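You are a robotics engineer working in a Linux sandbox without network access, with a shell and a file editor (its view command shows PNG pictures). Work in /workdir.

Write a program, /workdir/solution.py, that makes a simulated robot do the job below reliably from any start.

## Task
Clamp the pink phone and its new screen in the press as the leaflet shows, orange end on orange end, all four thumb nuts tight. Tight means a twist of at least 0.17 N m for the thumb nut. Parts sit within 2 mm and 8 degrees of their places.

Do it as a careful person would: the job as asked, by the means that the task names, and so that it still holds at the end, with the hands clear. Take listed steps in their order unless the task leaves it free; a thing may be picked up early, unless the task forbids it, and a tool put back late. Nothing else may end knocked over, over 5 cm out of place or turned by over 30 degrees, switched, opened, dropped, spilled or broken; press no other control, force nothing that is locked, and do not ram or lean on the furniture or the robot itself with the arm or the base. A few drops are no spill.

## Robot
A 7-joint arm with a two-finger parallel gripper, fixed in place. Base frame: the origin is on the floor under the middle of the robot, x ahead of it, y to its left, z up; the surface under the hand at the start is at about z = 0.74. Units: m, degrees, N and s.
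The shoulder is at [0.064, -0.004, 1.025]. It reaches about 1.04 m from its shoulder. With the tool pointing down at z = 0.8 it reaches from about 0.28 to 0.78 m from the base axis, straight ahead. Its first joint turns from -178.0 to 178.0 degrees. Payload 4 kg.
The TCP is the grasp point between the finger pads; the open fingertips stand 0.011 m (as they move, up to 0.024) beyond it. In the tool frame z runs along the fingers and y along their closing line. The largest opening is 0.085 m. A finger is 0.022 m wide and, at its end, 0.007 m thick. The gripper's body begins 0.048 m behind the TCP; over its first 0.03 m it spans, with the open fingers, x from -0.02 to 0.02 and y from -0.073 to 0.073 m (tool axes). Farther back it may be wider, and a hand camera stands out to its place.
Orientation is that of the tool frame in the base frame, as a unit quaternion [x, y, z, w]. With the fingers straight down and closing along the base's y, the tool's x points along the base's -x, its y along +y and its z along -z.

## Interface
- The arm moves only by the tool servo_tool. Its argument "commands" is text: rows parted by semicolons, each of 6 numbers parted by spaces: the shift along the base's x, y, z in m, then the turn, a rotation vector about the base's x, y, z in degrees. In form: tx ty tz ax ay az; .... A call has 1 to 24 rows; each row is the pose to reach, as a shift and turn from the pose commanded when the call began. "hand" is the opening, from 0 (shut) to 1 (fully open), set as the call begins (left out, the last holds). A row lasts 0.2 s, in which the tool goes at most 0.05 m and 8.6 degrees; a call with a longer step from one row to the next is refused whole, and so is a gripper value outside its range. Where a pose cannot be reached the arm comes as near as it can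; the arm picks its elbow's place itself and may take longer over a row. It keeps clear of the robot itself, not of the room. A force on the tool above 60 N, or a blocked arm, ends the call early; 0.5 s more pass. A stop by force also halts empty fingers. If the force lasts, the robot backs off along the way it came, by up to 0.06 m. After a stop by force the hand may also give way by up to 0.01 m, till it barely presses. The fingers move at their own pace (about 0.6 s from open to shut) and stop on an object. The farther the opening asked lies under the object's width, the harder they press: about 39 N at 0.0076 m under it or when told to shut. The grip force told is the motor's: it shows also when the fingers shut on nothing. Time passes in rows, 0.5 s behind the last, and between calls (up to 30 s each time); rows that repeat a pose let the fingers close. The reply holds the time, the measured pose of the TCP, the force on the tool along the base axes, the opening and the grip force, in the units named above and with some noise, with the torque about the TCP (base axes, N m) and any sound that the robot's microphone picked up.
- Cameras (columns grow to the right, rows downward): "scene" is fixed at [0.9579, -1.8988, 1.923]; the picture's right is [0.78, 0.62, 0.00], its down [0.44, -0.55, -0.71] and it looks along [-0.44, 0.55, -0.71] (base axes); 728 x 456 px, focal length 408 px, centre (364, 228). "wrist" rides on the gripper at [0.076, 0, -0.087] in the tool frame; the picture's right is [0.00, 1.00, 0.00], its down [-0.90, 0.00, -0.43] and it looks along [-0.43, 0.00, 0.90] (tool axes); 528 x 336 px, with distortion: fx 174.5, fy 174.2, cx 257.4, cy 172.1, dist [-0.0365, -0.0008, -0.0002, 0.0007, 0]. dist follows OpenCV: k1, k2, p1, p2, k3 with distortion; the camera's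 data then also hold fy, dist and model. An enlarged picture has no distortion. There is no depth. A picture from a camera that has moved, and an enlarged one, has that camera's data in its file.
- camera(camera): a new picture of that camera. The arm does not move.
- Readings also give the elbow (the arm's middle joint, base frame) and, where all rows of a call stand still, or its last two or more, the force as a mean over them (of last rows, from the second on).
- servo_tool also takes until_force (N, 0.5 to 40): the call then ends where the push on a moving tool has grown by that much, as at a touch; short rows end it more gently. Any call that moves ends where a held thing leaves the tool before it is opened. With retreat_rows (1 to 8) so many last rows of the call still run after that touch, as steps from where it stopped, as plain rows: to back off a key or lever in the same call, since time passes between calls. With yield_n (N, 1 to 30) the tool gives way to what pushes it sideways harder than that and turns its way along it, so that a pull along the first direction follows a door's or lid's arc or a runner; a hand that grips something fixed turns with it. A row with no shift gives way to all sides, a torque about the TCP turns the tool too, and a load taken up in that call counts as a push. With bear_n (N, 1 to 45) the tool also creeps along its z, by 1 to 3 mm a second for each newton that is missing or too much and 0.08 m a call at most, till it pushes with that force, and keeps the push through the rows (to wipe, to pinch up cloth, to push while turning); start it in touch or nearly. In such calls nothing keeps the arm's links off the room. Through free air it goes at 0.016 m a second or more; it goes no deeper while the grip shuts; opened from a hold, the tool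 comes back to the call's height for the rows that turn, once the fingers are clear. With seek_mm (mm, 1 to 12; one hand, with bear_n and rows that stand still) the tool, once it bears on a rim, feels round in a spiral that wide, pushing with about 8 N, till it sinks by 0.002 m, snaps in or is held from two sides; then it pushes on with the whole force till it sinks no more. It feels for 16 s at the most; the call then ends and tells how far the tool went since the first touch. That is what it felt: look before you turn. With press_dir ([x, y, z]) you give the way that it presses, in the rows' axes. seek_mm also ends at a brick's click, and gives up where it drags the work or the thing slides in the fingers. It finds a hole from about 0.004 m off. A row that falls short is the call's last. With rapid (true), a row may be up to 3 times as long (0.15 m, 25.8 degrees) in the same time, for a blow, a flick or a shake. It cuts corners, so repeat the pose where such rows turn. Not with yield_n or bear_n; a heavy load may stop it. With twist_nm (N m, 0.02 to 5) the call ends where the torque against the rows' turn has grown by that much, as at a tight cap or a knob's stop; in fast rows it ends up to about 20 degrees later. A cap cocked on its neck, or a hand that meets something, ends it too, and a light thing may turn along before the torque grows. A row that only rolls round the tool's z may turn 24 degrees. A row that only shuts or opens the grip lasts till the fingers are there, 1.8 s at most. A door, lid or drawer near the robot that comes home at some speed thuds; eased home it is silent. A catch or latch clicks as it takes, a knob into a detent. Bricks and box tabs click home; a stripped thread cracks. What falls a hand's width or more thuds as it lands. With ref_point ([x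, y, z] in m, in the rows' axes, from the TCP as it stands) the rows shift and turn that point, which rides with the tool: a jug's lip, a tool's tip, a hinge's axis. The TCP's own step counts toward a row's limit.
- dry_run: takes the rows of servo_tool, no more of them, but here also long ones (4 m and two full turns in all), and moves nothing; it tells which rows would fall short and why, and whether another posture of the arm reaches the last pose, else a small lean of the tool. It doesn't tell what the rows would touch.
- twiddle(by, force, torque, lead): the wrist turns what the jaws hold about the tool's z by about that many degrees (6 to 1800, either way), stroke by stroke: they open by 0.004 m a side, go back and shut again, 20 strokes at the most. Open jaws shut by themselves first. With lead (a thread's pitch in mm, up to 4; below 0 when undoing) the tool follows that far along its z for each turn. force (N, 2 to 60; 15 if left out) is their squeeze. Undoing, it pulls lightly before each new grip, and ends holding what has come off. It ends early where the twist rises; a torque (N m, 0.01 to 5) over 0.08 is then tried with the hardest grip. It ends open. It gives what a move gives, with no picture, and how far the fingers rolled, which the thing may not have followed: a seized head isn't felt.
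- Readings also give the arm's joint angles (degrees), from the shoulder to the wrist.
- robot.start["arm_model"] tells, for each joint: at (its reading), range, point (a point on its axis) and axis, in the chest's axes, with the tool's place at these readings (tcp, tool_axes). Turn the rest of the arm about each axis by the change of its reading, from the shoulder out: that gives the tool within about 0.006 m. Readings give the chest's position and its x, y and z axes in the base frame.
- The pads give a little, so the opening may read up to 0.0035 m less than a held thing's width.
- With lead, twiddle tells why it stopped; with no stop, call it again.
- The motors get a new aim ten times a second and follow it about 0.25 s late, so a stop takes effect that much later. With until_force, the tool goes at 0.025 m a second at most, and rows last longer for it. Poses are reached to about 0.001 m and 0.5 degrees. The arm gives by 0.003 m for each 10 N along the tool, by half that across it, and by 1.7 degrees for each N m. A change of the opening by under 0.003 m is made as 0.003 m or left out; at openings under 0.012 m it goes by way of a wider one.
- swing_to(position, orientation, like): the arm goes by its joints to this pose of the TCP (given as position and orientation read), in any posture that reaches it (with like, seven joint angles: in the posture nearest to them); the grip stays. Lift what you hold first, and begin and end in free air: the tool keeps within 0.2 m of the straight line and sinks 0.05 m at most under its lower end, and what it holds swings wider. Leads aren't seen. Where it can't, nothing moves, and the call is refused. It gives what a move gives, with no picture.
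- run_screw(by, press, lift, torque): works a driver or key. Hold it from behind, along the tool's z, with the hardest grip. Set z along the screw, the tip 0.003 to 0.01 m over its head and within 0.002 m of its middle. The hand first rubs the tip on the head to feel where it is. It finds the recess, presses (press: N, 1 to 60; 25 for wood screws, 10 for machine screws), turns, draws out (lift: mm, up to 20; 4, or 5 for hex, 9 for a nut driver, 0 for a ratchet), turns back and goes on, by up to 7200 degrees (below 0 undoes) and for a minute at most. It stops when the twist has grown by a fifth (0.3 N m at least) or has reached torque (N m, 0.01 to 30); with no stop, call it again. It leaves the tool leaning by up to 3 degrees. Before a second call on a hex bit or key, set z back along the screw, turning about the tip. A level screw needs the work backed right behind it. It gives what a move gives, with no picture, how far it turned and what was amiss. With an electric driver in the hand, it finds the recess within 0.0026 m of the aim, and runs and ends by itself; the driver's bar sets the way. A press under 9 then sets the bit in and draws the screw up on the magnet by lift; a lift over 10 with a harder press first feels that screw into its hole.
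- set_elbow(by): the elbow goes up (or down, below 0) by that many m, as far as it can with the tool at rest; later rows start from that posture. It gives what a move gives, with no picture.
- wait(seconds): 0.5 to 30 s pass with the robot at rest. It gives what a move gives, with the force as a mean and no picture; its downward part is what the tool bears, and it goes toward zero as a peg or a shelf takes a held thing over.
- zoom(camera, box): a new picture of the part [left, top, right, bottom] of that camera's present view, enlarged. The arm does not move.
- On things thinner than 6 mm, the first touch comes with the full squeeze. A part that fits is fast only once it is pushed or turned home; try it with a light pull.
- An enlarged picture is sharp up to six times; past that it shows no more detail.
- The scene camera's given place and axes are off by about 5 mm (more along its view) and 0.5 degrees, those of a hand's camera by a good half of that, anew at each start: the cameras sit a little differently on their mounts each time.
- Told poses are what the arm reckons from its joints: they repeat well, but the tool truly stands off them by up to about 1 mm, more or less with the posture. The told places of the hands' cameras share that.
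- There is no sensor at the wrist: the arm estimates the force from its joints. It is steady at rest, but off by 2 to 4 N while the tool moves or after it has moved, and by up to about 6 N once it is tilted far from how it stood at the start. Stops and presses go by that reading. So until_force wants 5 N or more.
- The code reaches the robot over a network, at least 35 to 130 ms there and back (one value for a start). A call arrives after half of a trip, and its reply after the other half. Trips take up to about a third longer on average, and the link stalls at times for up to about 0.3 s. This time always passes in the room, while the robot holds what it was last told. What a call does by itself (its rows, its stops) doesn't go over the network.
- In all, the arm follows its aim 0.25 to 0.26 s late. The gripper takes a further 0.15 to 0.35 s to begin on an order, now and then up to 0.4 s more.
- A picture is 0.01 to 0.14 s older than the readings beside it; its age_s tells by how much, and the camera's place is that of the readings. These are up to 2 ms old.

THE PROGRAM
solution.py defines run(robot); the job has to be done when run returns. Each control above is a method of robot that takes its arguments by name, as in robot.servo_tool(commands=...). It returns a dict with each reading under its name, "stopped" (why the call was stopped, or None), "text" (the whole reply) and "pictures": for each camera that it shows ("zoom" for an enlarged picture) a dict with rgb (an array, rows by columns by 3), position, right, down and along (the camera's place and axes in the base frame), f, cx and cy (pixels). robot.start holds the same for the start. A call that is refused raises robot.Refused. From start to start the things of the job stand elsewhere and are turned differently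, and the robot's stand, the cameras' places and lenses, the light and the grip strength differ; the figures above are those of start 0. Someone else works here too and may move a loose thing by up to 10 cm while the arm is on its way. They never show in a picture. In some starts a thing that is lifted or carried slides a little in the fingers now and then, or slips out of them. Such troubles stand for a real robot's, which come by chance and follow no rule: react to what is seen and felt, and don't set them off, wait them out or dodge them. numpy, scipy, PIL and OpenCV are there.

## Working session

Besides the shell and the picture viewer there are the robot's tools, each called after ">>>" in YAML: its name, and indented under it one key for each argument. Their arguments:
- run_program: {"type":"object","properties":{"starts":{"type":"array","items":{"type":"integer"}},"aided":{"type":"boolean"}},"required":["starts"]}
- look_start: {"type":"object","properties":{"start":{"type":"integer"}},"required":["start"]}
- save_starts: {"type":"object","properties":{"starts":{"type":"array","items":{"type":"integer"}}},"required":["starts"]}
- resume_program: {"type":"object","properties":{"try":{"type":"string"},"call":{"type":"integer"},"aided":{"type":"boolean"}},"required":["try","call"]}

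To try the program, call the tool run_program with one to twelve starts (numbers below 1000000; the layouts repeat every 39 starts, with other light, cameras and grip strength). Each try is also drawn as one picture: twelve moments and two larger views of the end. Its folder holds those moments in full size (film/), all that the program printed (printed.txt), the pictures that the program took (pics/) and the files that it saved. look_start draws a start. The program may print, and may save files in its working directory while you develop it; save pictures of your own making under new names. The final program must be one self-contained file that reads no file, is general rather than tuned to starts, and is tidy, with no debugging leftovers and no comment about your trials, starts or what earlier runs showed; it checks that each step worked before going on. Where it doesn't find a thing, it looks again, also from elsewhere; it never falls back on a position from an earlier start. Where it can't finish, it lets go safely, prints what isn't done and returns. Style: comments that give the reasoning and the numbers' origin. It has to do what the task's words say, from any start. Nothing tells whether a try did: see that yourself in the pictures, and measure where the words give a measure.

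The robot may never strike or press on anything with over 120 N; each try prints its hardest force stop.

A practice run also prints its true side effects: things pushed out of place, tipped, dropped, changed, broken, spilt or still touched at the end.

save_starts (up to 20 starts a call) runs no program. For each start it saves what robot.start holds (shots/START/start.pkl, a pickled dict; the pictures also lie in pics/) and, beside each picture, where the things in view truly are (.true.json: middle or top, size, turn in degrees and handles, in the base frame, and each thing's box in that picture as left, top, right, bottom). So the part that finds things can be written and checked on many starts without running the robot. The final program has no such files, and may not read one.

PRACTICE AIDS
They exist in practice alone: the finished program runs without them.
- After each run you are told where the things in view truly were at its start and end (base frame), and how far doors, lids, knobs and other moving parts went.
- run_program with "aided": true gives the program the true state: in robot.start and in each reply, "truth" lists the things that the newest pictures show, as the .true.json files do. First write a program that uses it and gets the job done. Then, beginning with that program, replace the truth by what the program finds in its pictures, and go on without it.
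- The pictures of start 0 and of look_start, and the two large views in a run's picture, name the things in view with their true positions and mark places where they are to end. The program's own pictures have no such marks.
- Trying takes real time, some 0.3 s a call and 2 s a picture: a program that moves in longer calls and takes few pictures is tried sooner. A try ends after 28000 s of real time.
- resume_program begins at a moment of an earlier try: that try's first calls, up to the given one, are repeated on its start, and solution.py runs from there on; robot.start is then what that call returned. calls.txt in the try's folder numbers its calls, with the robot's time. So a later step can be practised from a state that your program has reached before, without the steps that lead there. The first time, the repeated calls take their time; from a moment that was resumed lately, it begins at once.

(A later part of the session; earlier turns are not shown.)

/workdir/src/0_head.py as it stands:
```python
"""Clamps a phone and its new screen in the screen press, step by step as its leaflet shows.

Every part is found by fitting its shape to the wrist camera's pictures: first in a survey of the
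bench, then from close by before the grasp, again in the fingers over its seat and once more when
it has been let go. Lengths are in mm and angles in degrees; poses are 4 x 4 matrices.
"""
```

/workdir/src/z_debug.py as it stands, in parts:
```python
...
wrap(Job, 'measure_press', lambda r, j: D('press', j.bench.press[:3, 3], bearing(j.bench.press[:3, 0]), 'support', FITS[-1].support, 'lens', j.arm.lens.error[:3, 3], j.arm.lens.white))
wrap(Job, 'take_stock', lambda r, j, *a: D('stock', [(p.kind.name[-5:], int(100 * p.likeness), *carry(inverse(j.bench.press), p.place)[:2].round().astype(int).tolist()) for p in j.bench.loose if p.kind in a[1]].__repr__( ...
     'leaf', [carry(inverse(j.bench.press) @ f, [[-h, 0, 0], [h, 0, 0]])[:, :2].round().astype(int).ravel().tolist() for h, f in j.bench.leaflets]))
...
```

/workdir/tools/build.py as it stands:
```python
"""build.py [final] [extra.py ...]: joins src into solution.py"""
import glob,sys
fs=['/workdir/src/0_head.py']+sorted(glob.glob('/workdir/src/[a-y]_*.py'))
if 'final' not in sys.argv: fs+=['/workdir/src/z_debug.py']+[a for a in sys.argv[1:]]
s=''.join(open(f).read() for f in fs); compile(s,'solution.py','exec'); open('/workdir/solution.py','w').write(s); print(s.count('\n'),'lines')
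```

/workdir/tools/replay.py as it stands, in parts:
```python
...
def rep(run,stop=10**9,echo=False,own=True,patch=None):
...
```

```bash
cd /workdir && cat src/g_job.py
```

```text
# ---------------------------------------------------------------- the job
# The leaflet's steps in its order. Heights are those of the undersides over the base: the pad,
# then each layer on the last. The orange ends point along x; the nuts go on crosswise.

STEPS = (
    [Seat(BLOCK, 64.9 * x, 31.9 * y, 0, 90 * k, guided=9.6) for k, (x, y) in enumerate(CORNERS)],
    [Seat(PHONE, 0, 0, 5, 0, guided=14)],
    [Seat(SCREEN, 0, 0, 12, 0, guided=7)],
    [Seat(PLATE, 0, 0, 14.6, 0, guided=4.4)],
    [Seat(BAR, x, 0, 24.7, 90, guided=24.7) for x in (-36, 36)],
    [Seat(BUFFER, *stud, 32.7, 0, guided=16.7) for stud in STUDS],
    *([Seat(NUT, *STUDS[k], 43, 0, guided=6.4)] for k in (0, 2, 1, 3)))
SEATS = [seat for step in STEPS for seat in step]
TABLE = 740.  # roughly; the press is then felt for
TWIST = .34  # N m: twice the 0.17 asked for, as the wrist only estimates it, to some 0.05
THREAD = 4.  # a nut is down after 5 to 6 turns, so not before this many


class Job:
    def __init__(self, robot):
        self.arm, self.bench = Arm(robot), None
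        self.held, self.grasp = None, None  # the kind in the fingers, and the tool's pose in that part's frame
        self.strays = []  # (place, tumbled): a part has left this place and is to be looked for round it
        self.doubted = []  # places where a close look has not borne out a sighting

    def missing(self):
        return [seat for seat in SEATS if not self.bench or seat not in self.bench.seated]

    # ---- getting about

    def travel(self, goal, opening=None):
        arm, options = self.arm, {}
        points = hand_points(round(max(arm.opening, opening or 0)))
        if self.held:
            points = np.vstack([points, carry(inverse(self.grasp), self.held.skin)])
        arm.unroll()
        if arm.wound_up():
            post = lookout(np.clip(bearing(wrist(arm.pose)), -15, 60))
            with suppress(Mishap):  # it may well fall short sideways; only the height matters for a swing
                arm.move(*self.bench.route(arm.pose, frame(arm.pose[:3, :3], post[:3, 3]), points))
            if arm.pose[2, 3] > post[2, 3] - 30:
                arm.swing(post)
        way = self.bench.route(arm.pose, goal, points)
        if opening is not None:  # the fingers move only once they are clear of what they have let go
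            arm.move(way.pop(0))
            options['hand'] = opening / FULL_OPENING
        try:
            arm.move(*way, **options)
        except Stopped:
            if not self.held or arm.squeeze > 5:  # no slip, so something unseen may be in the way
                self.bench.floor = min(self.bench.floor + 25, 400)
            raise
        arm.raise_elbow()

    def look(self, point, half):
        view = self.arm.look(point, half)
        for leaflet in self.bench.leaflets_seen:
            view.hide(leaflet_corners(*leaflet))
        return view

    def visit(self, point, distance, slant, half, heading=None, opening=None):
        self.travel(self.bench.vantage(point, distance, slant, self.arm.pose, heading), opening)
        return self.look(point, half)

    # ---- finding the work

    def find_press(self):
        """Looks about from high over the bench and the leaflets, ahead of the robot and to its sides."""
        arm = self.arm
        for side in (25, 60, -15, -55):
            with suppress(arm.robot.Refused):
                arm.swing(lookout(side))
                for lean in (10, 35):
                    arm.move(lookout(side, lean))
                    press = spot_press(arm.look((arm.pose @ MOUNT @ flat(z=400))[:3, 3], 400), TABLE)
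                    if press is not None:
                        self.bench = Bench(press)
                        return
        raise Mishap('the press is not in sight')

    def measure_press(self):
        """Fixes the press's pose and the camera's error together, from five sides and a touch on its pad."""
        arm, bench = self.arm, self.bench
        with bench.raised(250):  # where the leaflets stand is known only roughly as yet
            view = self.visit(bench.press[:3, 3], 330, 12, 150, bearing(bench.press[:3, 0]) + 270)
        press = spot_press(view, bench.table)
        if press is None:
            raise Mishap('the press is not where it seemed')
        bench.press, yaw = press, bearing(press[:3, 0])
        grey = np.median(view.read(view.rgb, carry(press, grid(span(90, 6), (-75, -55, 55, 75)))), axis=0)
        arm.lens.white = (grey / grey.mean()).astype(np.float32)
        views = [self.visit(press[:3, 3], *((280, -5) if way % 90 else (200, 20)), 85, yaw + way) for way in range(180, 361, 45)]
        press = search(views[2], PRESS, [press @ flat(yaw=by) for by in span(4, 2)], grid(span(12, 2), span(12, 2)), 2)[0]
        pad = frame(attitude(yaw + 360), press[:3, 3] + (PAD_HEIGHT + fingertip(0)) * Z)
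        self.travel(shifted(pad, 25 * Z), opening=0)
        if arm.feel(shifted(pad, -20 * Z), force=6, pace=2) < 2:
            raise Mishap('the pad was not felt')
        arm.move(shifted(arm.pose, 6 * Z))
        arm.feel(shifted(arm.pose, -9 * Z), force=6, pace=.5)
        press[2, 3] = arm.pose[2, 3] - fingertip(0) - PAD_HEIGHT + .35  # the soft pad gives by that much
        found = fit(views, PRESS, press, (10, 10, .1, .3, .3, 3), (6, 5, 4, 3, 2, 1.5, 1, 1, .7, .7), calibrate=True)
        if found.support < .45:
            arm.lens.error = np.eye(4)
            raise Mishap('the press does not match its pictures')
        bench.press = flat(*found.pose[:3, 3], bearing(found.pose[:3, 0]))

    def tour(self, tiles, half):
        """Pictures of the bench round these places in the press's frame."""
        press = self.bench.press
        return [self.visit(carry(press, (*tile, -BASE_HEIGHT)), 380, 12, half, bearing(press[:3, 0]) + 270, opening=40)
                for tile in tiles]

    def survey(self):
        """Takes stock of the bench round the press; the last picture looks past the right edge of its leaflet."""
        bench = self.bench
        views = self.tour([(-170, 60), (-170, -125), (60, -125), (60, 60), (280, -125), (280, 60), (330, 230)], 150)
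        if not bench.leaflets_seen:
            leaflets = spot_leaflets(views, bench.press)
            bench.leaflets_seen = leaflets
            bench.leaflets = leaflets or bench.leaflets
            for view in views:
                for leaflet in leaflets:
                    view.hide(leaflet_corners(*leaflet))
        bench.mats = np.vstack([spot_mats(view, bench.table) for view in views])
        bench.loose = []
        self.take_stock(views, {seat.kind for seat in self.missing()}, tumbled=False)

    def take_stock(self, views, kinds, tumbled):
        """Adds what the views show of these kinds to the loose parts, the likeliest first."""
        bench = self.bench
        for kind in kinds:
            seen = []
            for view in views:
                view = view.without([carry(bench.press @ seat.pose, seat.kind.skin) for seat in bench.seated
                                     if seat.kind is kind or kind.long and seat.kind.long and not tumbled])
                seen += spot_fallen(view, kind, bench.table, bench.built()) if tumbled else spot(view, kind, bench.table)
            for likeness, pose in sorted(seen, key=lambda sighting: -sighting[0]):
                doubts = sum(norm((place - pose[:3, 3])[:2]) < 10 for place in self.doubted)
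                if (likeness > (.55 if tumbled else .45) and doubts < 2 and bench.covers(pose[:3, 3])
                        and all(norm((part.place - pose[:3, 3])[:2]) > .8 * kind.size[1] for part in bench.stock(kind))):
                    bench.loose.append(Part(kind, pose, likeness - .2 * doubts, bool(tumbled or doubts)))
            # There are only so many of each: the rest are look-alikes.
            count = sum(seat.kind is kind for seat in self.missing())
            for part in sorted(bench.stock(kind), key=lambda part: -part.likeness)[count:]:
                bench.loose.remove(part)

    def choose(self, kind):
        """The next part of this kind. One that has strayed is looked for first, as it may be in the way."""
        bench = self.bench
        while self.strays:
            place, tumbled = self.strays.pop()
            self.take_stock([self.visit(np.r_[place[:2], bench.table], 330, 5, 150, opening=40)], [kind], tumbled)
        if not bench.stock(kind):
            self.survey()
        if not bench.stock(kind):  # further out, from other places, and lying any way up
            tiles = [(-190, 150), (-190, -40), (-60, -200), (170, -200), (60, -30), (380, -30), (280, 260)]
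            self.take_stock(self.tour(tiles, 190), [kind], tumbled=True)
        if not bench.stock(kind):
            raise Mishap(f'no {kind.name} is in sight')
        return max(bench.stock(kind), key=lambda part: part.likeness + part.tumbled - .6 * len(part.missed))

    # ---- taking a part

    def locate(self, part, views):
        """Fits the part to close pictures; it has strayed if the newest does not show it there."""
        kind, table = part.kind, self.bench.table
        others = self.bench.built() if part.tumbled else ()
        found = close_fit(views, kind, part.pose, part.tumbled, others)
        if (found.support < (.62 if len(views) == 1 else .5)
                or fit(views[-1:], kind.shape, found.pose, [.3] * 6, [.7], others).support < .45):
            self.bench.loose.remove(part)
            on_press = PRESS.distance(carry(inverse(self.bench.press), part.place)) < 0  # it was taken to lie on the bench
            self.strays.append((part.place, part.tumbled or on_press))
            self.doubted.append(part.place)
            raise Mishap(f'the {kind.name} is not where it was')
        pose = found.pose
        if kind is BUFFER and pose[2, 2] < 0:  # it is the same either way up
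            pose = pose @ frame(turn(180 * X))
        # What lies flat lies on a known level, which is surer than the pictures' depth.
        levels = table + kind.size[2] / 2 + np.array([0, BOARD_HEIGHT] + [RISER_HEIGHT] * kind.long)
        level = levels[np.abs(levels - pose[2, 3]).argmin()]
        if arc(pose[2, 2]) < (10 if len(views) == 1 else 3.5) and abs(level - pose[2, 3]) < 2.6:
            pose = flat(*pose[:2, 3], level, bearing(pose[:3, 0]))
            pose = fit(views, kind.shape, pose, (2, 2, .01, .01, .01, 2), (1.5, 1, .7, .5)).pose
        part.pose = pose

    def drag(self, part):
        """Gets a part out of an awkward place. The pads stick better than the bench, so a light press takes it along."""
        arm = self.arm
        tool, shift = self.bench.dragging(part, self.visit(part.place, 330, 5, 150))
        self.travel(tool @ flat(z=-HOVER), opening=0)
        arm.feel(tool @ flat(z=10), force=5, slow=28)
        if part.teetering():  # pushed at its top, it falls on a flat side
            top = arm.pose
            arm.move(shifted(top, 6 * Z), shifted(top, 6 * Z - 1.4 * shift))
            arm.feel(shifted(top, -4 * Z - 1.4 * shift), force=5)
            arm.feel(shifted(arm.pose, 2 * shift), force=6, pace=2)
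        else:
            arm.follow(line(arm.pose, shifted(arm.pose, shift), 4), bear_n=5, press_dir=[0, 0, -1])
        arm.move(arm.pose @ flat(z=-30))
        self.bench.loose.remove(part)
        self.strays.append((part.place + shift, part.tumbled))

    def take(self, part, seats, above):
        """Plans the grasp with the view from above, looks again from where the hand will come down, and grips."""
        arm, bench, kind = self.arm, self.bench, part.kind
        width, views = kind.size[1], [above]
        for _ in range(4):
            tool, grasp = bench.grasping(part, seats, above, arm.pose)
            if tool is None or len(part.missed) > 2:
                self.drag(part)
                raise Mishap(f'the {kind.name} could not be gripped where it lay')
            settled = len(views) > 1 and norm(rotvec(tool[:3, :3] @ arm.pose[:3, :3].T)) < 20
            self.travel(tool @ flat(z=-HOVER))
            if settled:
                break
            views[1:] = [self.look(part.place, kind.shape.radius + 12)]
            self.locate(part, views)
        if not self.pinch(part, tool):
            arm.grip(width + PLAY)
            arm.move(tool @ flat(z=-HOVER))
            part.missed.append(tool)
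            part.tumbled = True
            raise Mishap(f'the fingers missed the {kind.name}')
        bench.loose.remove(part)
        if kind.long and abs(part.place[2] - kind.size[2] / 2 - bench.table - RISER_HEIGHT) < .5:
            bench.risers.append((width, part.pose @ flat(z=-kind.size[2] / 2)))
        error = (inverse(tool) @ arm.pose)[:3, 3]
        self.held, self.grasp = kind, grasp @ flat(error[0], 0, error[2])

    def pinch(self, part, tool):
        """Comes down along the tool's axis and shuts the fingers; tells whether they hold the part."""
        arm, kind = self.arm, part.kind
        width, height = kind.size[1:]
        tight = width - 4  # 4 mm under the width presses with some 19 N
        short = arm.feel(tool, force=8, slow=height + 5, pace=2)
        if kind is SCREEN and part.place[2] < self.bench.table + BOARD_HEIGHT + height:
            # Off its riser it is so thin that the pads ride over it unless their tips bear on the ground.
            arm.feel(shifted(tool, -5 * Z), force=5, pace=.5)
            arm.follow([arm.pose] * 8, hand=tight / FULL_OPENING, bear_n=6)
        elif short < height - kind.bite - 4:
            if short > 1:  # a fingertip has met something, but enough of the part is left above it
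                arm.move(arm.pose @ flat(z=-1.5))
            arm.grip(tight)
            if kind is NUT and norm(carry(inverse(self.bench.press), part.place)[:2] - STUDS).min() < 3:
                self.unscrew()
        return arm.squeeze > 8 and abs(arm.opening - width) < 3.5

    def check_grasp(self):
        """Measures how the part lies in the fingers: it may have slid along the pads or swung between them."""
        arm, shape = self.arm, self.held.shape
        expected, axes = arm.pose @ inverse(self.grasp), arm.pose[:3, :3]
        view = arm.look(expected[:3, 3], shape.radius + 8)
        kept = fit([view], shape, expected, (1.5, .5, .3, .5, 1, 1), (1.5, 1, .7, .5), axes=axes)
        swung = [frame(turn(swing * axes[:, 1]) @ expected[:3, :3], expected[:3, 3])
                 for swing in span(45, 2.5 if self.held.long else 5)]
        shifts = grid(span(12, 1), [0], range(-4, 13)) @ axes.T
        guesses = [expected] + search(view, shape, [expected], shifts, 1) + search(view, shape, swung, shifts, 1)
        slid = max((fit([view], shape, guess, (2, .5, 2, 2, 4, 1), (1.5, 1, .7, .5), axes=axes) for guess in guesses),
                   key=lambda found: found.score)
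        found = slid if slid.support > kept.support + .04 else kept
        if found.support < .4:
            raise Mishap(f'the {self.held.name} cannot be made out in the fingers')
        self.grasp = inverse(found.pose) @ arm.pose

    def let_go(self):
        kind, self.held = self.held, None
        self.arm.grip(kind.size[1] + PLAY)

    def put_down(self):
        arm, bench, kind = self.arm, self.bench, self.held
        pose = bench.resting(kind, self.grasp, arm.pose)
        tool = pose @ self.grasp
        self.travel(shifted(tool, 20 * Z))
        arm.feel(shifted(tool, -8 * Z), force=6)
        self.let_go()
        arm.move(arm.pose @ flat(z=-30))
        bench.loose.append(Part(kind, pose, tumbled=True))

    # ---- setting a part in

    def fit_press(self, views, near, doubt, reaches):
        others = [(shape, near @ inverse(self.bench.press) @ pose) for shape, pose in self.bench.built()[1:]]
        return fit(views, PRESS, near, doubt, reaches, others)

    def look_past(self, view):
        """The view less what the held part hides."""
        return view.without([carry(self.arm.pose @ inverse(self.grasp), self.held.skin)])

    def check_press(self, seat):
        """Finds the press anew from the posture that is to set the part in, as the arm's error depends on it."""
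        bench = self.bench
        view = self.look_past(self.look((bench.press @ seat.pose)[:3, 3] * .6 + bench.press[:3, 3] * .4, 80))
        found = self.fit_press([view], bench.press, (1, 1, .2, .01, .01, .3), (2, 1.2, .8, .7))
        if found.support < .4:
            self.refind_press()
            raise Mishap('the press was not where it had been')
        return found.pose

    def refind_press(self):
        """Searches as far round as someone may have moved it, with the hand higher than its studs."""
        bench, best = self.bench, Fit(None)
        with bench.raised(BASE_HEIGHT + STUD_TIP):
            views = [self.look_past(self.visit(bench.press[:3, 3], 300, -10, 170, bearing(bench.press[:3, 0]) + way))
                     for way in (225, 315)]
        for view in views:
            for guess in search(view, PRESS, [bench.press @ flat(yaw=by) for by in span(44, 2)], grid(span(110, 2), span(110, 2)), 2):
                found = self.fit_press(views, guess, (5, 5, .01, .01, .01, 3), (4, 3, 2, 1.5, 1, 1))
                best = max(best, found, key=lambda found: found.score)
        if best.support > .45:
            bench.press = best.pose

    def deliver(self, seats):
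        """Sets the held part on one of the seats and returns which."""
        arm, bench = self.arm, self.bench
        for _ in range(3):
            _, seat, tool = bench.seating(seats, self.grasp, arm.pose)
            if seat is None:
                break
            self.travel(shifted(tool, (seat.guided + 12) * Z))
            self.check_grasp()
            press = self.check_press(seat)
            _, seat, tool = bench.seating([seat], self.grasp, arm.pose)
            if seat is None:
                break
            tool = press @ inverse(bench.press) @ tool
            if self.set_in(seat, tool):
                return seat
            arm.move(shifted(tool, (seat.guided + 12) * Z))
        kind = self.held
        self.put_down()
        raise Mishap(f'the {kind.name} has to be taken anew')

    def set_in(self, seat, tool):
        """Lowers the part on its seat; tells whether it went in."""
        arm = self.arm
        arm.move(shifted(tool, (seat.guided + 8) * Z))
        beyond = shifted(tool, -1.5 * Z)
        short = arm.feel(beyond) - 1.5
        if seat.kind is NUT:  # it goes 1.5 mm onto the tip; if it seems too high, a light pull tells whether it has caught
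            return short < seat.guided + 1 or arm.feel(shifted(arm.pose, 8 * Z), force=7, pace=.6) > 2
        if short > seat.guided - 2.5:  # it stands on the rim
            arm.follow([arm.pose] * 2, bear_n=10, seek_mm=4)
            short = arm.pose[2, 3] - tool[2, 3]
        if 1.5 < short < seat.guided - 1:  # it is in but rubs: push on from where it has been led to
            arm.feel(shifted(arm.pose, -(short + 1.5) * Z), force=12)
            short = arm.pose[2, 3] - tool[2, 3]
        return short < .45 * seat.guided

    def tighten(self, seat):
        """Turns the nut between the fingers down its stud (1 mm pitch) till the twist has risen.

        A rise that comes too early is tried once more; if it holds, the look afterwards tells
        whether the nut is down or cocked.
        """
        arm, turns, rises = self.arm, 0, 0
        self.held = None
        # The tips end 1 mm above the wheel's lower edge, as each call follows the nut down by 2.5 mm.
        place = (self.bench.press @ seat.pose)[:3, 3] + (fingertip(NUT.size[1]) + .5) * Z
        for twist in (TWIST,) * 4 + (.7 * TWIST,) * 2:  # a weak grip may slip short of the full twist
            stopped = arm.note(arm.robot.twiddle(by=900, lead=1, torque=twist)) or ''
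            turns += arm.reply['fingers rolled'] / 360
            slipped = re.search(r'at about ([\d.]+) N m', stopped)
            if 'rose to the torque' in stopped or slipped and float(slipped[1]) > .7 * TWIST:
                rises += 1
                if turns > THREAD or rises > 1:
                    return
            elif turns > 1.5 and arm.opening > NUT.size[1] + 4:
                arm.move(frame(attitude(split(arm.pose)[0]), place))
        raise Mishap('the thumb nut has not come tight')

    def unscrew(self):
        """Takes off the nut between the fingers."""
        for _ in range(3):
            self.arm.note(self.arm.robot.twiddle(by=-1200, lead=-1, force=40))
            if self.arm.squeeze > 5:
                return

    def sits(self, seat):
        """Looks whether the part lies on its seat; in doubt it looks from above too.

        A part that rests on a rim is 4 mm high or more at one end; pictures tell heights to 2 mm.
        """
        bench, kind, pose = self.bench, seat.kind, self.bench.press @ seat.pose
        views = [self.look(pose[:3, 3], kind.shape.radius + 12)]
        for needed in (.68, .6):
            found = fit(views, kind.shape, pose, (.5, .5, 2, 1, 1, 1), (2, 1.2, .7, .7), bench.built())
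            off = carry(found.pose, kind.skin) - carry(pose, kind.skin)
            if found.support > needed and abs(off[:, 2]).max() < 2.6 and norm(off.mean(0)[:2]) < 2:
                return True
            if len(views) == 1:
                views.append(self.visit(pose[:3, 3], 200, 15, kind.shape.radius + 12))
        return False

    def mount(self, seats):
        """Brings a part to one of the seats. After a mishap it goes on from how things then stand."""
        arm, bench, kind = self.arm, self.bench, seats[0].kind
        if self.held and arm.squeeze < 5:
            print(f'The {kind.name} has slipped out.')
            self.strays.append(((arm.pose @ inverse(self.grasp))[:3, 3], True))
            self.let_go()
        if not self.held:
            part = self.choose(kind)
            above = self.visit(part.place, 200, 0, max(45, kind.shape.radius + 15), opening=kind.size[1] + PLAY)
            self.locate(part, [above])
            for seat in seats:  # it may have fallen into place
                if kind is not NUT and norm(part.place - (bench.press @ seat.pose)[:3, 3]) < 3 and self.sits(seat):
                    return bench.book(part, seat)
            self.take(part, seats, above)
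        seat = self.deliver(seats)
        part = Part(kind, bench.press @ seat.pose, tumbled=True)
        bench.loose.append(part)  # till it is seen on its seat
        if kind is NUT:
            self.tighten(seat)
        else:
            self.let_go()
        self.persist(arm.move, shifted(arm.pose, 45 * Z))
        if not self.persist(self.sits, seat):
            raise Mishap(f'the {kind.name} is not on its seat')
        return bench.book(part, seat)

    # ---- the whole

    def persist(self, action, *arguments, tries=3):
        for _ in range(tries):
            try:
                return action(*arguments)
            except (Mishap, self.arm.robot.Refused, ValueError) as mishap:  # the last: a picture with nothing to fit
                print(f'Trying again: {mishap}.')
        raise Unfinished

    def get_bearings(self):
        self.find_press()
        self.measure_press()

    def work(self):
        self.persist(self.get_bearings)
        self.persist(self.survey)
        for step in STEPS:
            for _ in step:
                self.persist(self.mount, [seat for seat in step if seat in self.missing()], tries=12)

    def leave(self):
        """Puts down what is held and takes the hand clear."""
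        if self.held and self.arm.squeeze > 5:
            self.put_down()
        if self.bench:
            self.arm.move(shifted(self.arm.pose, 60 * Z))


def run(robot):
    job = Job(robot)
    try:
        job.work()
    except Unfinished:
        print('Not done:', ', '.join(seat.kind.name for seat in job.missing()))
    with suppress(Unfinished):
        job.persist(job.leave)
```

```bash
cd /workdir && sed -i "s/wrap(Job, 'take_stock', lambda r, j, \*a:/wrap(Job, 'take_stock', lambda r, j, *a, **k:/" src/z_debug.py && python3 tools/build.py && cat tools/replay.py && cat > /tmp/s.py <<'E'
import sys; sys.path.insert(0,'tools')
from replay import rep
rep('030_start28', 42, own=False, echo=True)
E
python3 /tmp/s.py 2>&1 | tail -8 | cut -c1-400
```

```text
1814 lines
"""exec-able: rep(run) replays a try's log through the current solution; returns its globals. stop=N raises Stop at call N."""
import pickle,sys,glob
class Stop(BaseException): pass
class Fake:
    class Refused(Exception): pass
    def __init__(s,run,stop,echo):
        s.L=pickle.load(open(glob.glob(f'/workdir/runs/{run}*/log.pkl')[0] if '_' not in run else f'/workdir/runs/{run}/log.pkl','rb')); s.start=s.L[0][2]; s.i=0; s.stop=stop; s.echo=True
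    def __getattr__(s,name):
        def call(**kw):
            s.i+=1
            if s.i>=min(s.stop,len(s.L)) : raise Stop
            n,k,o=s.L[s.i]
            if n!=name: print('DIVERGED at',s.i,n,name); raise Stop
            if isinstance(o,str): raise s.Refused(o)
            return o
        return call
def rep(run,stop=10**9,echo=False,own=True,patch=None):
    g={}; exec(compile(open(f'/workdir/runs/{run}/solution.py' if own else '/workdir/solution.py').read(),'solution.py','exec'),g)
    if not echo: g['_print']=lambda *a:None
    init=g['Job'].__init__
    def i2(j,r): init(j,r); g['JOB']=j
    g['Job'].__init__=i2
    if patch: patch(g)
    f=Fake(run,stop,echo); g['FAKE']=f
    try: g['run'](f)
    except Stop: pass
    return g
[21] press [471.3  357.42 754.24] -44.73 support 0.74 lens [-0.54 -1.44  5.04] [0.97 1.02 1.01]
cpu 1 mishaps 0 []
```

```bash
cd /workdir && cat src/e_arm.py src/f_bench.py
```

```text
# ---------------------------------------------------------------- the arm
# Lengths are those of the arm's model; the camera's mount is as its data give it.

SHOULDER = np.array([60., 0., 1025.])
UPPER_ARM, FOREARM, WRIST_TO_TCP, FULL_OPENING = 420.8, 314.3, 309.5, 85.
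MOUNT = frame(np.array([[0, 1, 0], [-.9026, 0, -.4305], [-.4305, 0, .9026]]).T, (76, 0, -87))
DOWN = np.diag([-1., 1., -1.])


class Mishap(Exception):
    """A step went wrong, and can be tried afresh."""


class Stopped(Mishap):
    """A move was cut short: the hand has met something, or lost what it held."""


class Unfinished(Exception):
    """The job cannot go on."""


def wrist(poses):
    """From the shoulder to the wrist."""
    return poses[..., :3, 3] - WRIST_TO_TCP * poses[..., :3, 2] - SHOULDER


def attitude(heading, lean=np.zeros(3)):
    """The tool pointing down with the camera behind it as seen along `heading`, then leant."""
    return turn(lean) @ turn(heading * Z) @ DOWN


def lookout(side, lean=10):
    """A pose on this side of the robot that is higher than the leaflets, the camera facing outward."""
    out = turn(side * Z) @ X
    return frame(attitude(side + 180, lean * np.cross(out, Z)), SHOULDER + 420 * out + 55 * Z)


def split(pose):
    """Heading and lean of a tool pose, the heading counted so that it never passes the last joint's stop."""
    lean = unit(np.cross(Z, -pose[:3, 2])) * arc(-pose[2, 2])
    side = bearing(wrist(pose))
    return side + (bearing(turn(-lean) @ -pose[:3, 0]) - side) % 360, lean


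def line(start, goal, step=45.):
    """Poses on the straight way to the goal, within the 50 mm and 8.6 degrees that a row may take."""
    (heading, lean), (last_heading, last_lean) = split(start), split(goal)
    shift = goal[:3, 3] - start[:3, 3]
    count = 1 + int(max(norm(shift) / step, (abs(last_heading - heading) + norm(last_lean - lean)) / 8))
    return [frame(attitude(heading + t * (last_heading - heading), lean + t * (last_lean - lean)), start[:3, 3] + t * shift)
            for t in np.arange(1, count + 1) / count]


def forearm(poses):
    """The forearm's direction with the elbow straight above the line from shoulder to wrist."""
    stretch, out = norm(wrist(poses))[..., None], unit(wrist(poses))
    cosine = np.clip((FOREARM ** 2 + stretch ** 2 - UPPER_ARM ** 2) / (2 * FOREARM * stretch), -1, 1)
    return out * cosine - unit(Z - out * out[..., 2:]) * np.sqrt(1 - cosine ** 2)


def strain(poses):
    """A cost for the arm's posture: near 0 where it is easy, 10 at the limits and infinite beyond.

    The elbow's range allows a stretch of 243 to 735 mm, the wrist bends by 117 degrees and rolls by
    175; the limits here leave room for an elbow that is not quite upright.
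    """
    stretch, left = norm(wrist(poses)), unit(np.cross(Z, wrist(poses)))
    along, fingers = forearm(poses), poses[..., :3, 2]
    hinge = np.cross(along, fingers)
    hinge = unit(hinge * np.sign((hinge * left).sum(-1))[..., None] + .1 * left)
    roll, bend = arc(-(hinge * poses[..., :3, 1]).sum(-1)), arc((along * fingers).sum(-1))
    excess = np.max([(stretch - 700) / 26, (300 - stretch) / 35, (roll - 120) / 38, (bend - 98) / 12], axis=0)
    return np.where(excess < 1, 10 * np.maximum(excess, 0) ** 2 + roll / 90, np.inf)


class Arm:
    """The robot's controls in mm and poses. Rows count from the measured pose, so errors do not add up."""

    def __init__(self, robot):
        self.robot, self.lens, self.cramped = robot, Lens(), False
        self.note(robot.start)

    def note(self, reply):
        """Takes in a reply and returns why the call was stopped, if it was."""
        self.reply = reply
        self.pose = frame(Rotation.from_quat(reply['orientation']).as_matrix(), np.multiply(reply['position'], 1000))
        self.opening, self.squeeze = 1000 * reply['grip_width'], reply['gripper_force']
        return reply['stopped']

    def follow(self, poses, **options):
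        rows = [np.r_[(pose[:3, 3] - self.pose[:3, 3]) / 1000, rotvec(pose[:3, :3] @ self.pose[:3, :3].T)] for pose in poses]
        commands = ';'.join(' '.join(f'{value:.5f}' for value in row) for row in rows)
        return self.note(self.robot.servo_tool(commands=commands, **options))

    def pressed(self):
        """Whether something pushes on the hand: in free air the reading stays under 8 N."""
        return norm(self.reply['contact_force']) > 12

    def move(self, *goals, **options):
        """Goes through free air, 20 rows to a call so that no call turns by 180 degrees."""
        goals, misses = list(goals), 0
        while goals:
            rows = []
            while goals and len(rows) < 20:
                rows += line(rows[-1] if rows else self.pose, goals[0])
                if len(rows) <= 20:
                    goals.pop(0)
            rows = rows[:20]
            stopped = self.follow(rows + rows[-1:] * (not goals), **options)
            if stopped:
                raise Stopped(stopped)
            # An arm that began under load ends off by as much as it gave; a second go makes that good.
            if norm(rows[-1][:3, 3] - self.pose[:3, 3]) > (25 if goals else 2):
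                goals, misses = goals or rows[-1:], misses + 1
                if self.pressed():
                    self.follow(line(self.pose, shifted(self.pose, 20 * unit(np.array(self.reply['contact_force'])))))
                    raise Stopped('something is in the way')
                if misses > 2:
                    self.cramped = True
                    raise Mishap('the arm fell short')

    def feel(self, goal, force=7, slow=np.inf, pace=1.2, **options):
        """Goes straight to the goal or to a touch; returns how far short it ended, along the way.

        The last `slow` mm go at `pace` mm a row. A stop acts 0.25 s late and the arm gives
        3 mm for 10 N, so 1.2 mm a row adds some 5 N to the touch.
        """
        way = goal[:3, 3] - self.pose[:3, 3]
        near = shifted(goal, -unit(way) * min(slow, norm(way)))
        rows = line(self.pose, near, 20)
        rows += line(near, goal, max(pace, min(slow, norm(way)) / (23 - len(rows))))
        self.follow(rows, until_force=force, **options)
        return (goal[:3, 3] - self.pose[:3, 3]) @ unit(way)

    def grip(self, opening):
        self.follow([self.pose], hand=np.clip(opening / FULL_OPENING, 0, 1))

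    def swing(self, goal):
        """Goes by the joints into the posture with the elbow up and the forearm unrolled."""
        side = bearing(wrist(goal))
        like = [side, 20, 0, 80, 0, 80, split(goal)[0] - side - 180]
        self.note(self.robot.swing_to(position=(goal[:3, 3] / 1000).tolist(), like=[float(angle) for angle in like],
                                      orientation=Rotation.from_matrix(goal[:3, :3]).as_quat().tolist()))
        self.cramped = False

    def wound_up(self):
        """Ways close to the base, or with the wrist stretched, may leave the shoulder or the forearm turned half round."""
        angles = self.reply['joint angles']
        return self.cramped or abs(angles[0] - bearing(wrist(self.pose))) > 70 or abs(angles[4]) > 110

    def unroll(self):
        """Turning a nut leaves the last joint so near a stop that the heading does not tell which one."""
        roll = self.reply['joint angles'][6]
        if abs(roll) > 150:
            self.follow([shifted(self.pose, 15 * Z) @ flat(yaw=np.sign(roll) * by) for by in np.r_[0:57:8, 56]])

    def raise_elbow(self):
        """The elbow wanders sideways on long ways, which eats up the wrist's range."""
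        highest = (SHOULDER + wrist(self.pose) - FOREARM * forearm(self.pose))[2]
        sag = highest - 1000 * self.reply['elbow'][2]
        if sag > 15:
            self.note(self.robot.set_elbow(by=float(sag / 1000)))

    def look(self, point, half):
        """An enlarged picture that shows `half` mm and more round the point (6 times at most: no more detail)."""
        local = carry(inverse(self.pose @ MOUNT), point)
        reach = np.clip(half / local[2] * 174.5, 28, 168) * np.array([528 / 336, 1])
        middle = np.clip(local[:2] / local[2] * 174.5 + (257.4, 172.1), reach, (528, 336) - reach)
        reply = self.robot.zoom(camera='wrist', box=[round(edge) for edge in np.r_[middle - reach, middle + reach]])
        return View(reply['pictures']['zoom'], self.pose, self.opening, self.lens)


# ---------------------------------------------------------------- planning

PLAY = 9.  # the fingers come down and let go this much wider than the part
HOVER = 55.  # how far back along its axis the tool stands for the last look before a grasp
DRAG = 80.  # how far a part is dragged that cannot be gripped where it lies
# In the press's frame: the shelf unit that stands off the bench's front left corner, with room to spare.
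SHELF = Shape([(-600, -470, 0, 300, 300, 2000, 0)])
LEAN = 56.  # the most that the tool leans: beyond it the wrist comes too near the bench
RESTAGE = 70.  # cost of having to put a part down and take it anew, in degrees of lean


class Part:
    def __init__(self, kind, pose, likeness=1., tumbled=False):
        self.kind, self.pose, self.likeness, self.tumbled = kind, pose, likeness, tumbled
        self.missed = []  # the tool's poses at grasps that have failed

    @property
    def place(self):
        return self.pose[:3, 3]

    def teetering(self):
        """Whether it stands so that no pad can get at its lower side: a bar on edge, a block on its notch."""
        return abs(self.pose[2, 1]) > .8 if self.kind is BAR else self.kind is BLOCK and self.pose[2, :2].min() > .5


class Seat:
    """Where a part belongs on the press, and over how many mm of its way down it is guided."""

    def __init__(self, kind, x, y, bottom, yaw, guided):
        self.kind, self.pose, self.guided = kind, flat(x, y, bottom + kind.size[2] / 2, yaw), guided


def cheapest(costs, *extras):
    """The least of costs[k] plus extra(k) for all extras, and its k (None if all are infinite).

    The extras are dear, so they are worked out only as long as k can still win by 1 or more.
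    """
    least, choice = np.inf, None
    for k in np.argsort(costs):
        total = costs[k]
        if total >= least - 1:
            break
        for extra in extras:
            total += extra(k) if total < least else 0
        if total < least:
            least, choice = total, k
    return least, choice


def closeness(gap):
    """A cost for passing something by this gap: slight from 6 mm on, as places are good to 1 or 2 mm."""
    return 60 * np.exp(-gap / 2) if gap > .5 else np.inf


@lru_cache(None)
def hand_points(opening):
    fingers = finger_shape(opening).boxes
    return np.vstack([Shape(fingers[[0, 1, 2, 4, 5, 6]]).skin(6), Shape(fingers[[3, 7]]).skin(15), HAND_BODY])


@lru_cache(None)
def grasps(kind):
    """Ways to take a part: the tool's poses in its frame as it comes, the same once it holds, and their costs.

    The pads always close on its sides, never on top and bottom. A hand that comes rolled squares up
    a block as it shuts, and a long part about half way; a round one needs no roll.
    """
    depth, width = kind.size[2] / 2 - kind.bite, kind.size[1]
    pitches, lifts = np.r_[-15:35:5, 40:341:10], np.arange(0, depth + 1.6, 2)
    if kind.long:
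        angles, offsets = grid((0, 180), span(40, 5), span(12, 4)), grid(span(40, 8), (0, 1.5, 3))
    elif kind.spin:
        angles, offsets = grid(range(0, 360, 90), pitches, span(16, 8)), grid(span(5, 5), lifts)
    else:
        angles, offsets = grid(range(0, 360, 10), pitches), grid(span(4, 4), lifts)
    angles, (shift, lift, _) = np.repeat(angles, len(offsets), 0), np.tile(offsets, (len(angles), 1)).T
    along = Rotation.from_euler('z', angles[:, :1], degrees=True).apply(X)
    # A small part that lies on its side is as high as it is wide, and the tips go deeper by that.
    deeper = (not kind.long) * (width - kind.size[2]) / 2 * np.sin(np.radians(angles[:, 1])) ** 2
    back = fingertip(width) - depth - deeper + lift
    coming, squared = np.tile(np.eye(4), (2, len(angles), 1, 1))
    for poses, rolled in ((coming, 1), (squared, kind.long / 2)):
        poses[:, :3, :3] = Rotation.from_euler('ZYX', angles * (1, 1, rolled), degrees=True).as_matrix() @ DOWN
        poses[:, :3, 3] = shift[:, None] * along - back[:, None] * poses[:, :3, 2]
    # The share of each side's height that its pad covers: a rolled hand has one pad ride high.
    middle, half = kind.shape.boxes[0, [2, 5]]
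    flanks = (np.cross(Z, along)[:, None, None] * np.array([-width / 2, width / 2])[:, None, None]
              + (middle + half * np.linspace(-.95, .95, 20))[:, None] * Z
              + (kind.long * shift[:, None] * along - coming[:, :3, 3])[:, None, None]) @ coming[:, None, :3, :3]
    cover = ((abs(flanks[..., 0]) < 11) & (flanks[..., 2] < fingertip(width))).mean(2).min(1)
    costs = arc(-squared[:, 2, 2]) + 3 * abs(angles[:, 2]) + abs(shift) / (2 if kind.long else .5) + 2 * lift
    return coming, squared, np.where(cover * 2 * half > min(4, half), costs + 40 * (1 - cover), np.inf)


def stances(kind, grasp):
    """The ways in which a held part can be put down, turned about the closing line, as its poses over the ground."""
    tilts = (0, -30, 30) if kind.long else (0, -90, 90, 180)
    ways = [frame(turn(tilt * unit(grasp[:3, 1] * (1, 1, 0)))) for tilt in tilts]
    ways = [shifted(way, -Z * carry(way, kind.skin)[:, 2].min()) for way in ways]
    return [way for way in ways if arc(-(way @ grasp)[2, 2]) < LEAN and carry(way @ grasp, HAND_BODY)[:, 2].min() > 15]


class Bench:
    """What is known to lie where, and the poses and ways that keep the hand clear of it."""

    def __init__(self, press):
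        self.press, self.loose, self.seated = press, [], []
        # Till they are seen, leaflets are taken to stand all along the back, nearer than any can.
        self.leaflets = [(900, press @ flat(0, 135, -BASE_HEIGHT))]
        self.leaflets_seen = []
        self.mats = np.empty((0, 3))  # plain, free places on the green boards
        self.risers = []  # (width, pose) of the undersides of long parts that have been taken away
        self.chance = np.random.default_rng(0)
        self.floor = 36.  # the least height of a way: it clears a block that lies on a board

    @property
    def table(self):
        return self.press[2, 3] - BASE_HEIGHT

    @contextmanager
    def raised(self, by):
        """For a while, all ways go that much higher."""
        self.floor += by
        try:
            yield
        finally:
            self.floor -= by

    def covers(self, place):
        """Whether the place is on this job's stretch of the bench."""
        along, back, _ = carry(inverse(self.press), place)
        return -300 < along < 480 and -240 < back < 340

    def stock(self, kind):
        return [part for part in self.loose if part.kind is kind]

    def book(self, part, seat):
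        self.loose.remove(part)
        self.seated.append(seat)

    def built(self):
        """The press and the parts on it, as (shape, pose)."""
        return [(PRESS, self.press)] + [(seat.kind.shape, self.press @ seat.pose) for seat in self.seated]

    def gap(self, points, but=None):
        """The least distance of the points from anything that stands on the bench (15 mm at most)."""
        solids = self.built() + [(part.kind.shape, part.pose) for part in self.loose if part is not but]
        points = np.reshape(points, (-1, 3))
        least = min(15., SHELF.distance(carry(inverse(self.press), points)).min())
        for half, foot in self.leaflets:
            shape, pose = leaflet_body(half, foot)
            least = min(least, shape.distance(carry(inverse(pose), points)).min() - 5)
        points = points[points[:, 2] < self.table + 100]
        for shape, pose in solids:
            near = points[norm(points - pose[:3, 3]) < shape.radius + least]
            if len(near):
                least = min(least, shape.distance(carry(inverse(pose), near)).min())
        return least

    def hand_cost(self, tool, opening, but=None):
        """The cost of how near the hand comes to things on its way along its axis to this pose."""
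        points = hand_points(round(opening))
        return closeness(self.gap([carry(tool @ flat(z=-back), points) for back in (0, 20, HOVER)], but))

    def route(self, start, goal, points):
        """The lowest clear way for a hand with these points: up, across (round a leaflet if need be), down.

        It keeps low so that a part that slips out does not fall far.
        """
        back = self.press[:3, 1]
        for needed, rise, _ in grid((8, 3), (0, 16, 38, 64, 100, 160, 250)):
            floor = self.table + self.floor + rise
            first, last = (shifted(end, Z * max(0, floor - carry(end, points)[:, 2].min())) for end in (start, goal))
            detour = [shifted(end, -back * max(0, (end[:3, 3] - self.press[:3, 3]) @ back)) for end in (first, last)]
            for corners in ([first, last], [first, *detour, last]):
                poses = [first] + [pose for ends in zip(corners, corners[1:]) for pose in line(*ends, 12)]
                if norm(wrist(np.array(poses))).max() < 734 and all(
                        self.gap([carry(pose, points) for pose in poses[k:k + 6]]) > needed for k in range(0, len(poses), 6)):
                    return corners + [goal]
        raise Mishap('no clear way')

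    def vantage(self, point, distance, slant, now, heading=None):
        """A pose from which the camera sees the point `slant` degrees inward of the fingers' direction."""
        side = bearing(point - SHOULDER)
        outward = np.cross(turn(side * Z) @ X, Z)
        poses, costs = [], []
        for way in side + 180 + span(135, 15) if heading is None else [heading]:
            for lean in range(-20, 56, 5):
                rotation = attitude(way, lean * outward)
                ray = rotation @ turn(-slant * Y) @ Z
                for farther in (1, 1.25, 1.5):
                    poses.append(frame(rotation, point - farther * distance * ray - rotation @ MOUNT[:3, 3]))
                    costs.append(arc(-ray[2]) + abs(lean) / 3 + 60 * (farther - 1) + arc(-turn(way * Z)[:, 0] @ now[:3, 0]) / 20)

        def hidden(k):
            sight = np.linspace(point, (poses[k] @ MOUNT)[:3, 3], 30)
            return 40 * (self.gap(sight[sight[:, 2] > self.table + 75]) < 3)

        _, k = cheapest(costs + strain(np.array(poses)), hidden,
                        lambda k: closeness(self.gap(carry(poses[k], hand_points(60))) - 4))
        if k is None:
            raise Mishap('no place to look from')
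        return poses[k]

    def seating(self, seats, grasp, now=None):
        """The best (cost, seat, tool pose) for a part that the tool holds at `grasp`, its pose in the part's frame."""
        kind = seats[0].kind
        if kind is NUT and (arc(-grasp[2, 2]) > 4 or norm((grasp @ flat(z=20))[:2, 3]) > 1.5):
            return np.inf, None, None  # it is to be turned about the tool's axis
        turns = [flat(yaw=yaw) for yaw in range(0, 360, kind.spin or 15)]
        options = [(seat, self.press @ seat.pose @ way @ grasp) for seat in seats for way in turns]
        tools = np.array([tool for _, tool in options])
        lean = arc(-tools[:, 2, 2])
        costs = np.where(lean < 32, strain(tools), np.inf)
        if now is not None:
            costs += arc(tools[:, :3, 0] @ now[:3, 0]) / 10
        cost, k = cheapest(costs, lambda k: self.hand_cost(shifted(tools[k], 2.5 * Z), kind.size[1] + PLAY) / 4)
        return (cost, *options[k]) if k is not None else (cost, None, None)

    def grasping(self, part, seats, view, now):
        """The best way to take the part: the tool's pose, and its pose in the part's frame once it holds."""
        coming, squared, costs = grasps(part.kind)
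        tools, width = part.pose @ coming, part.kind.size[1]
        lean = arc(-tools[:, 2, 2])
        costs = np.where(lean < LEAN, costs + lean / 4 + arc(tools[:, :3, 0] @ now[:3, 0]) / 30, np.inf)
        costs += np.maximum(strain(tools), strain(tools @ flat(z=-HOVER)))
        for missed in part.missed:
            costs += 50 * np.exp(-(norm(tools[:, :3, 2] - missed[:3, 2]) + norm(np.cross(tools[:, :3, 1], missed[:3, 1]))) / .4)
        tips = np.vstack([grid(span(12, 3), side * (gap / 2 + np.array([0, 4, 8.5])), [fingertip(gap)])
                          for side in (1, -1) for gap in (width + 3, width + PLAY)])
        clutter, known = view.clutter(carry(part.pose, part.kind.skin + 3 * unit(part.kind.skin))), {}

        def afterwards(k):
            key = (squared[k] if part.kind.spin else squared[k, 2]).round(3).tobytes()
            if key not in known:
                rounds = 1 + min([arc(way[2, 2]) / 90 for way in stances(part.kind, squared[k])], default=2)
                known[key] = min(self.seating(seats, squared[k])[0], rounds * RESTAGE)
            return known[key]

        def ground(k):
            """Fingertips should neither reach into the table or a board nor come down where the picture is not plain."""
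            points = carry(tools[k], tips)
            under = np.c_[points[:, :2], np.full(len(points), self.table + BOARD_HEIGHT)]
            depth = (self.table + BOARD_HEIGHT * view.read(view.colour('green'), under) - points[:, 2]).max()
            if carry(tools[k], HAND_BODY)[:, 2].min() < self.table + 15:
                return np.inf
            return 25 * max(0, depth + .8) + 60 * view.read(clutter, under).mean()

        _, k = cheapest(costs, afterwards, ground, lambda k: self.hand_cost(tools[k], width + PLAY, part))
        return (None, None) if k is None else (tools[k], squared[k])

    def dragging(self, part, view):
        """How to drag a part into the open under the shut fingertips: the tool's pose and its shift."""
        skin = carry(part.pose, part.kind.skin)
        top = np.r_[part.place[:2], skin[norm((skin - part.place)[:, :2]) < 14, 2].max()]
        tips, tools = grid(span(11, 11), span(7.5, 7.5), [fingertip(0)]), []
        for heading, *lean in grid(range(0, 360, 15), span(45, 5), span(45, 5)):
            rotation = attitude(heading, np.r_[lean, 0])
            points = tips @ rotation.T
            tools.append(frame(rotation, top - points[points[:, 2] < points[:, 2].min() + 1].mean(0)))
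        tools = np.array(tools)
        costs = arc(-tools[:, 2, 2]) + 100 * abs(tools[:, 2, 1]) + np.maximum(strain(tools), strain(tools @ flat(z=-HOVER)))
        _, k = cheapest(costs, lambda k: self.hand_cost(tools[k], 0, part))
        if k is None:
            raise Mishap(f'the {part.kind.name} is out of reach')
        tool, clutter = tools[k], view.clutter(skin + 3 * unit(skin - part.place))
        axis = part.pose[:3, 2] * (1, 1, 0)  # along it a round part does not roll
        body, hand = skin[skin[:, 2] > skin[:, 2].min() + 2], carry(tool, hand_points(0))

        def cost(shift):
            way = np.linspace(.2, 1, 5)[:, None, None] * shift
            room = part.place + shift + on_circle(part.kind.shape.radius + 25, 0)
            # If the part is blocked the tips only slide over it; what is tried then is left to chance, so as to vary.
            blocked = min(closeness(self.gap(body + way, part)), self.chance.uniform(100, 200))
            return (closeness(self.gap(hand + way, part)) + blocked + strain(shifted(tool, shift)) - 2 * self.gap(room, part)
                    + 100 * view.read(clutter, skin + way).mean() - abs(shift @ axis) / 3
                    + abs(norm((part.place + shift - SHOULDER)[:2]) - 550) / 4 - norm(shift) / 2)

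        shifts = np.vstack([on_circle(DRAG, 0), on_circle(DRAG / 3, 0)])
        if part.teetering():
            shifts = np.outer((20, -20), unit(axis if part.kind is BAR else np.cross(Z, axis)))
        shift = min(shifts, key=cost)
        if cost(shift) == np.inf:
            raise Mishap(f'the {part.kind.name} is hemmed in')
        return tool, shift

    def resting(self, kind, grasp, now):
        """Where to put down a held part so that it can be taken better, as its pose.

        It goes on a riser of its width, else on a free place of a board: upright if the grasp allows
        it, else on its side, which is half way there.
        """
        places = [riser @ flat(yaw=yaw) for width, riser in self.risers for yaw in (0, 180) if width == kind.size[1]]
        risers, ways = len(places), stances(kind, grasp)
        places += [flat(*mat, yaw) for mat in self.mats[np.argsort(norm(self.mats - self.press[:3, 3]))[:400:8]]
                   for yaw in range(0, 360, 30)]
        poses = np.reshape([place @ way for place in places for way in ways], (-1, 4, 4))
        tools = poses @ grasp
        room = kind.skin if kind.long else on_circle(1, 0) * np.linspace(0, kind.shape.radius + 22, 4)[:, None, None]
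        # The next grasp comes half way between the vertical and the part's axis, with the camera on either side.
        again = np.repeat(tools[None], 2, 0)
        again[..., :3, 2] = -unit(Z + poses[:, :3, 2])
        again[..., :3, 1] = unit(tools[:, :3, 1] * (1, 1, 0)) * np.reshape((1, -1), (2, 1, 1))
        again[..., :3, 0] = np.cross(again[..., :3, 1], again[..., :3, 2])
        again[..., :3, 3] = poses[:, :3, 3] - fingertip(kind.size[1]) * again[..., :3, 2]
        ease = np.maximum(strain(again), strain(again @ flat(z=-HOVER)))
        costs = 2 * arc(poses[:, 2, 2]) + arc(-tools[:, 2, 2]) / 4 + norm(poses[:, :3, 3] - now[:3, 3]) / 50
        costs[risers * len(ways):] += RESTAGE
        _, k = cheapest(costs + strain(tools) + 5 * ease.min(0),
                        lambda k: closeness(self.gap(carry(poses[k], room) if kind.long else poses[k][:3, 3] + room)),
                        lambda k: self.hand_cost(tools[k], kind.size[1] + PLAY),
                        lambda k: self.hand_cost(again[ease[:, k].argmin(), k], kind.size[1] + PLAY))
        if k is None:
            raise Mishap(f'no place to put the {kind.name} down')
        return poses[k]
```

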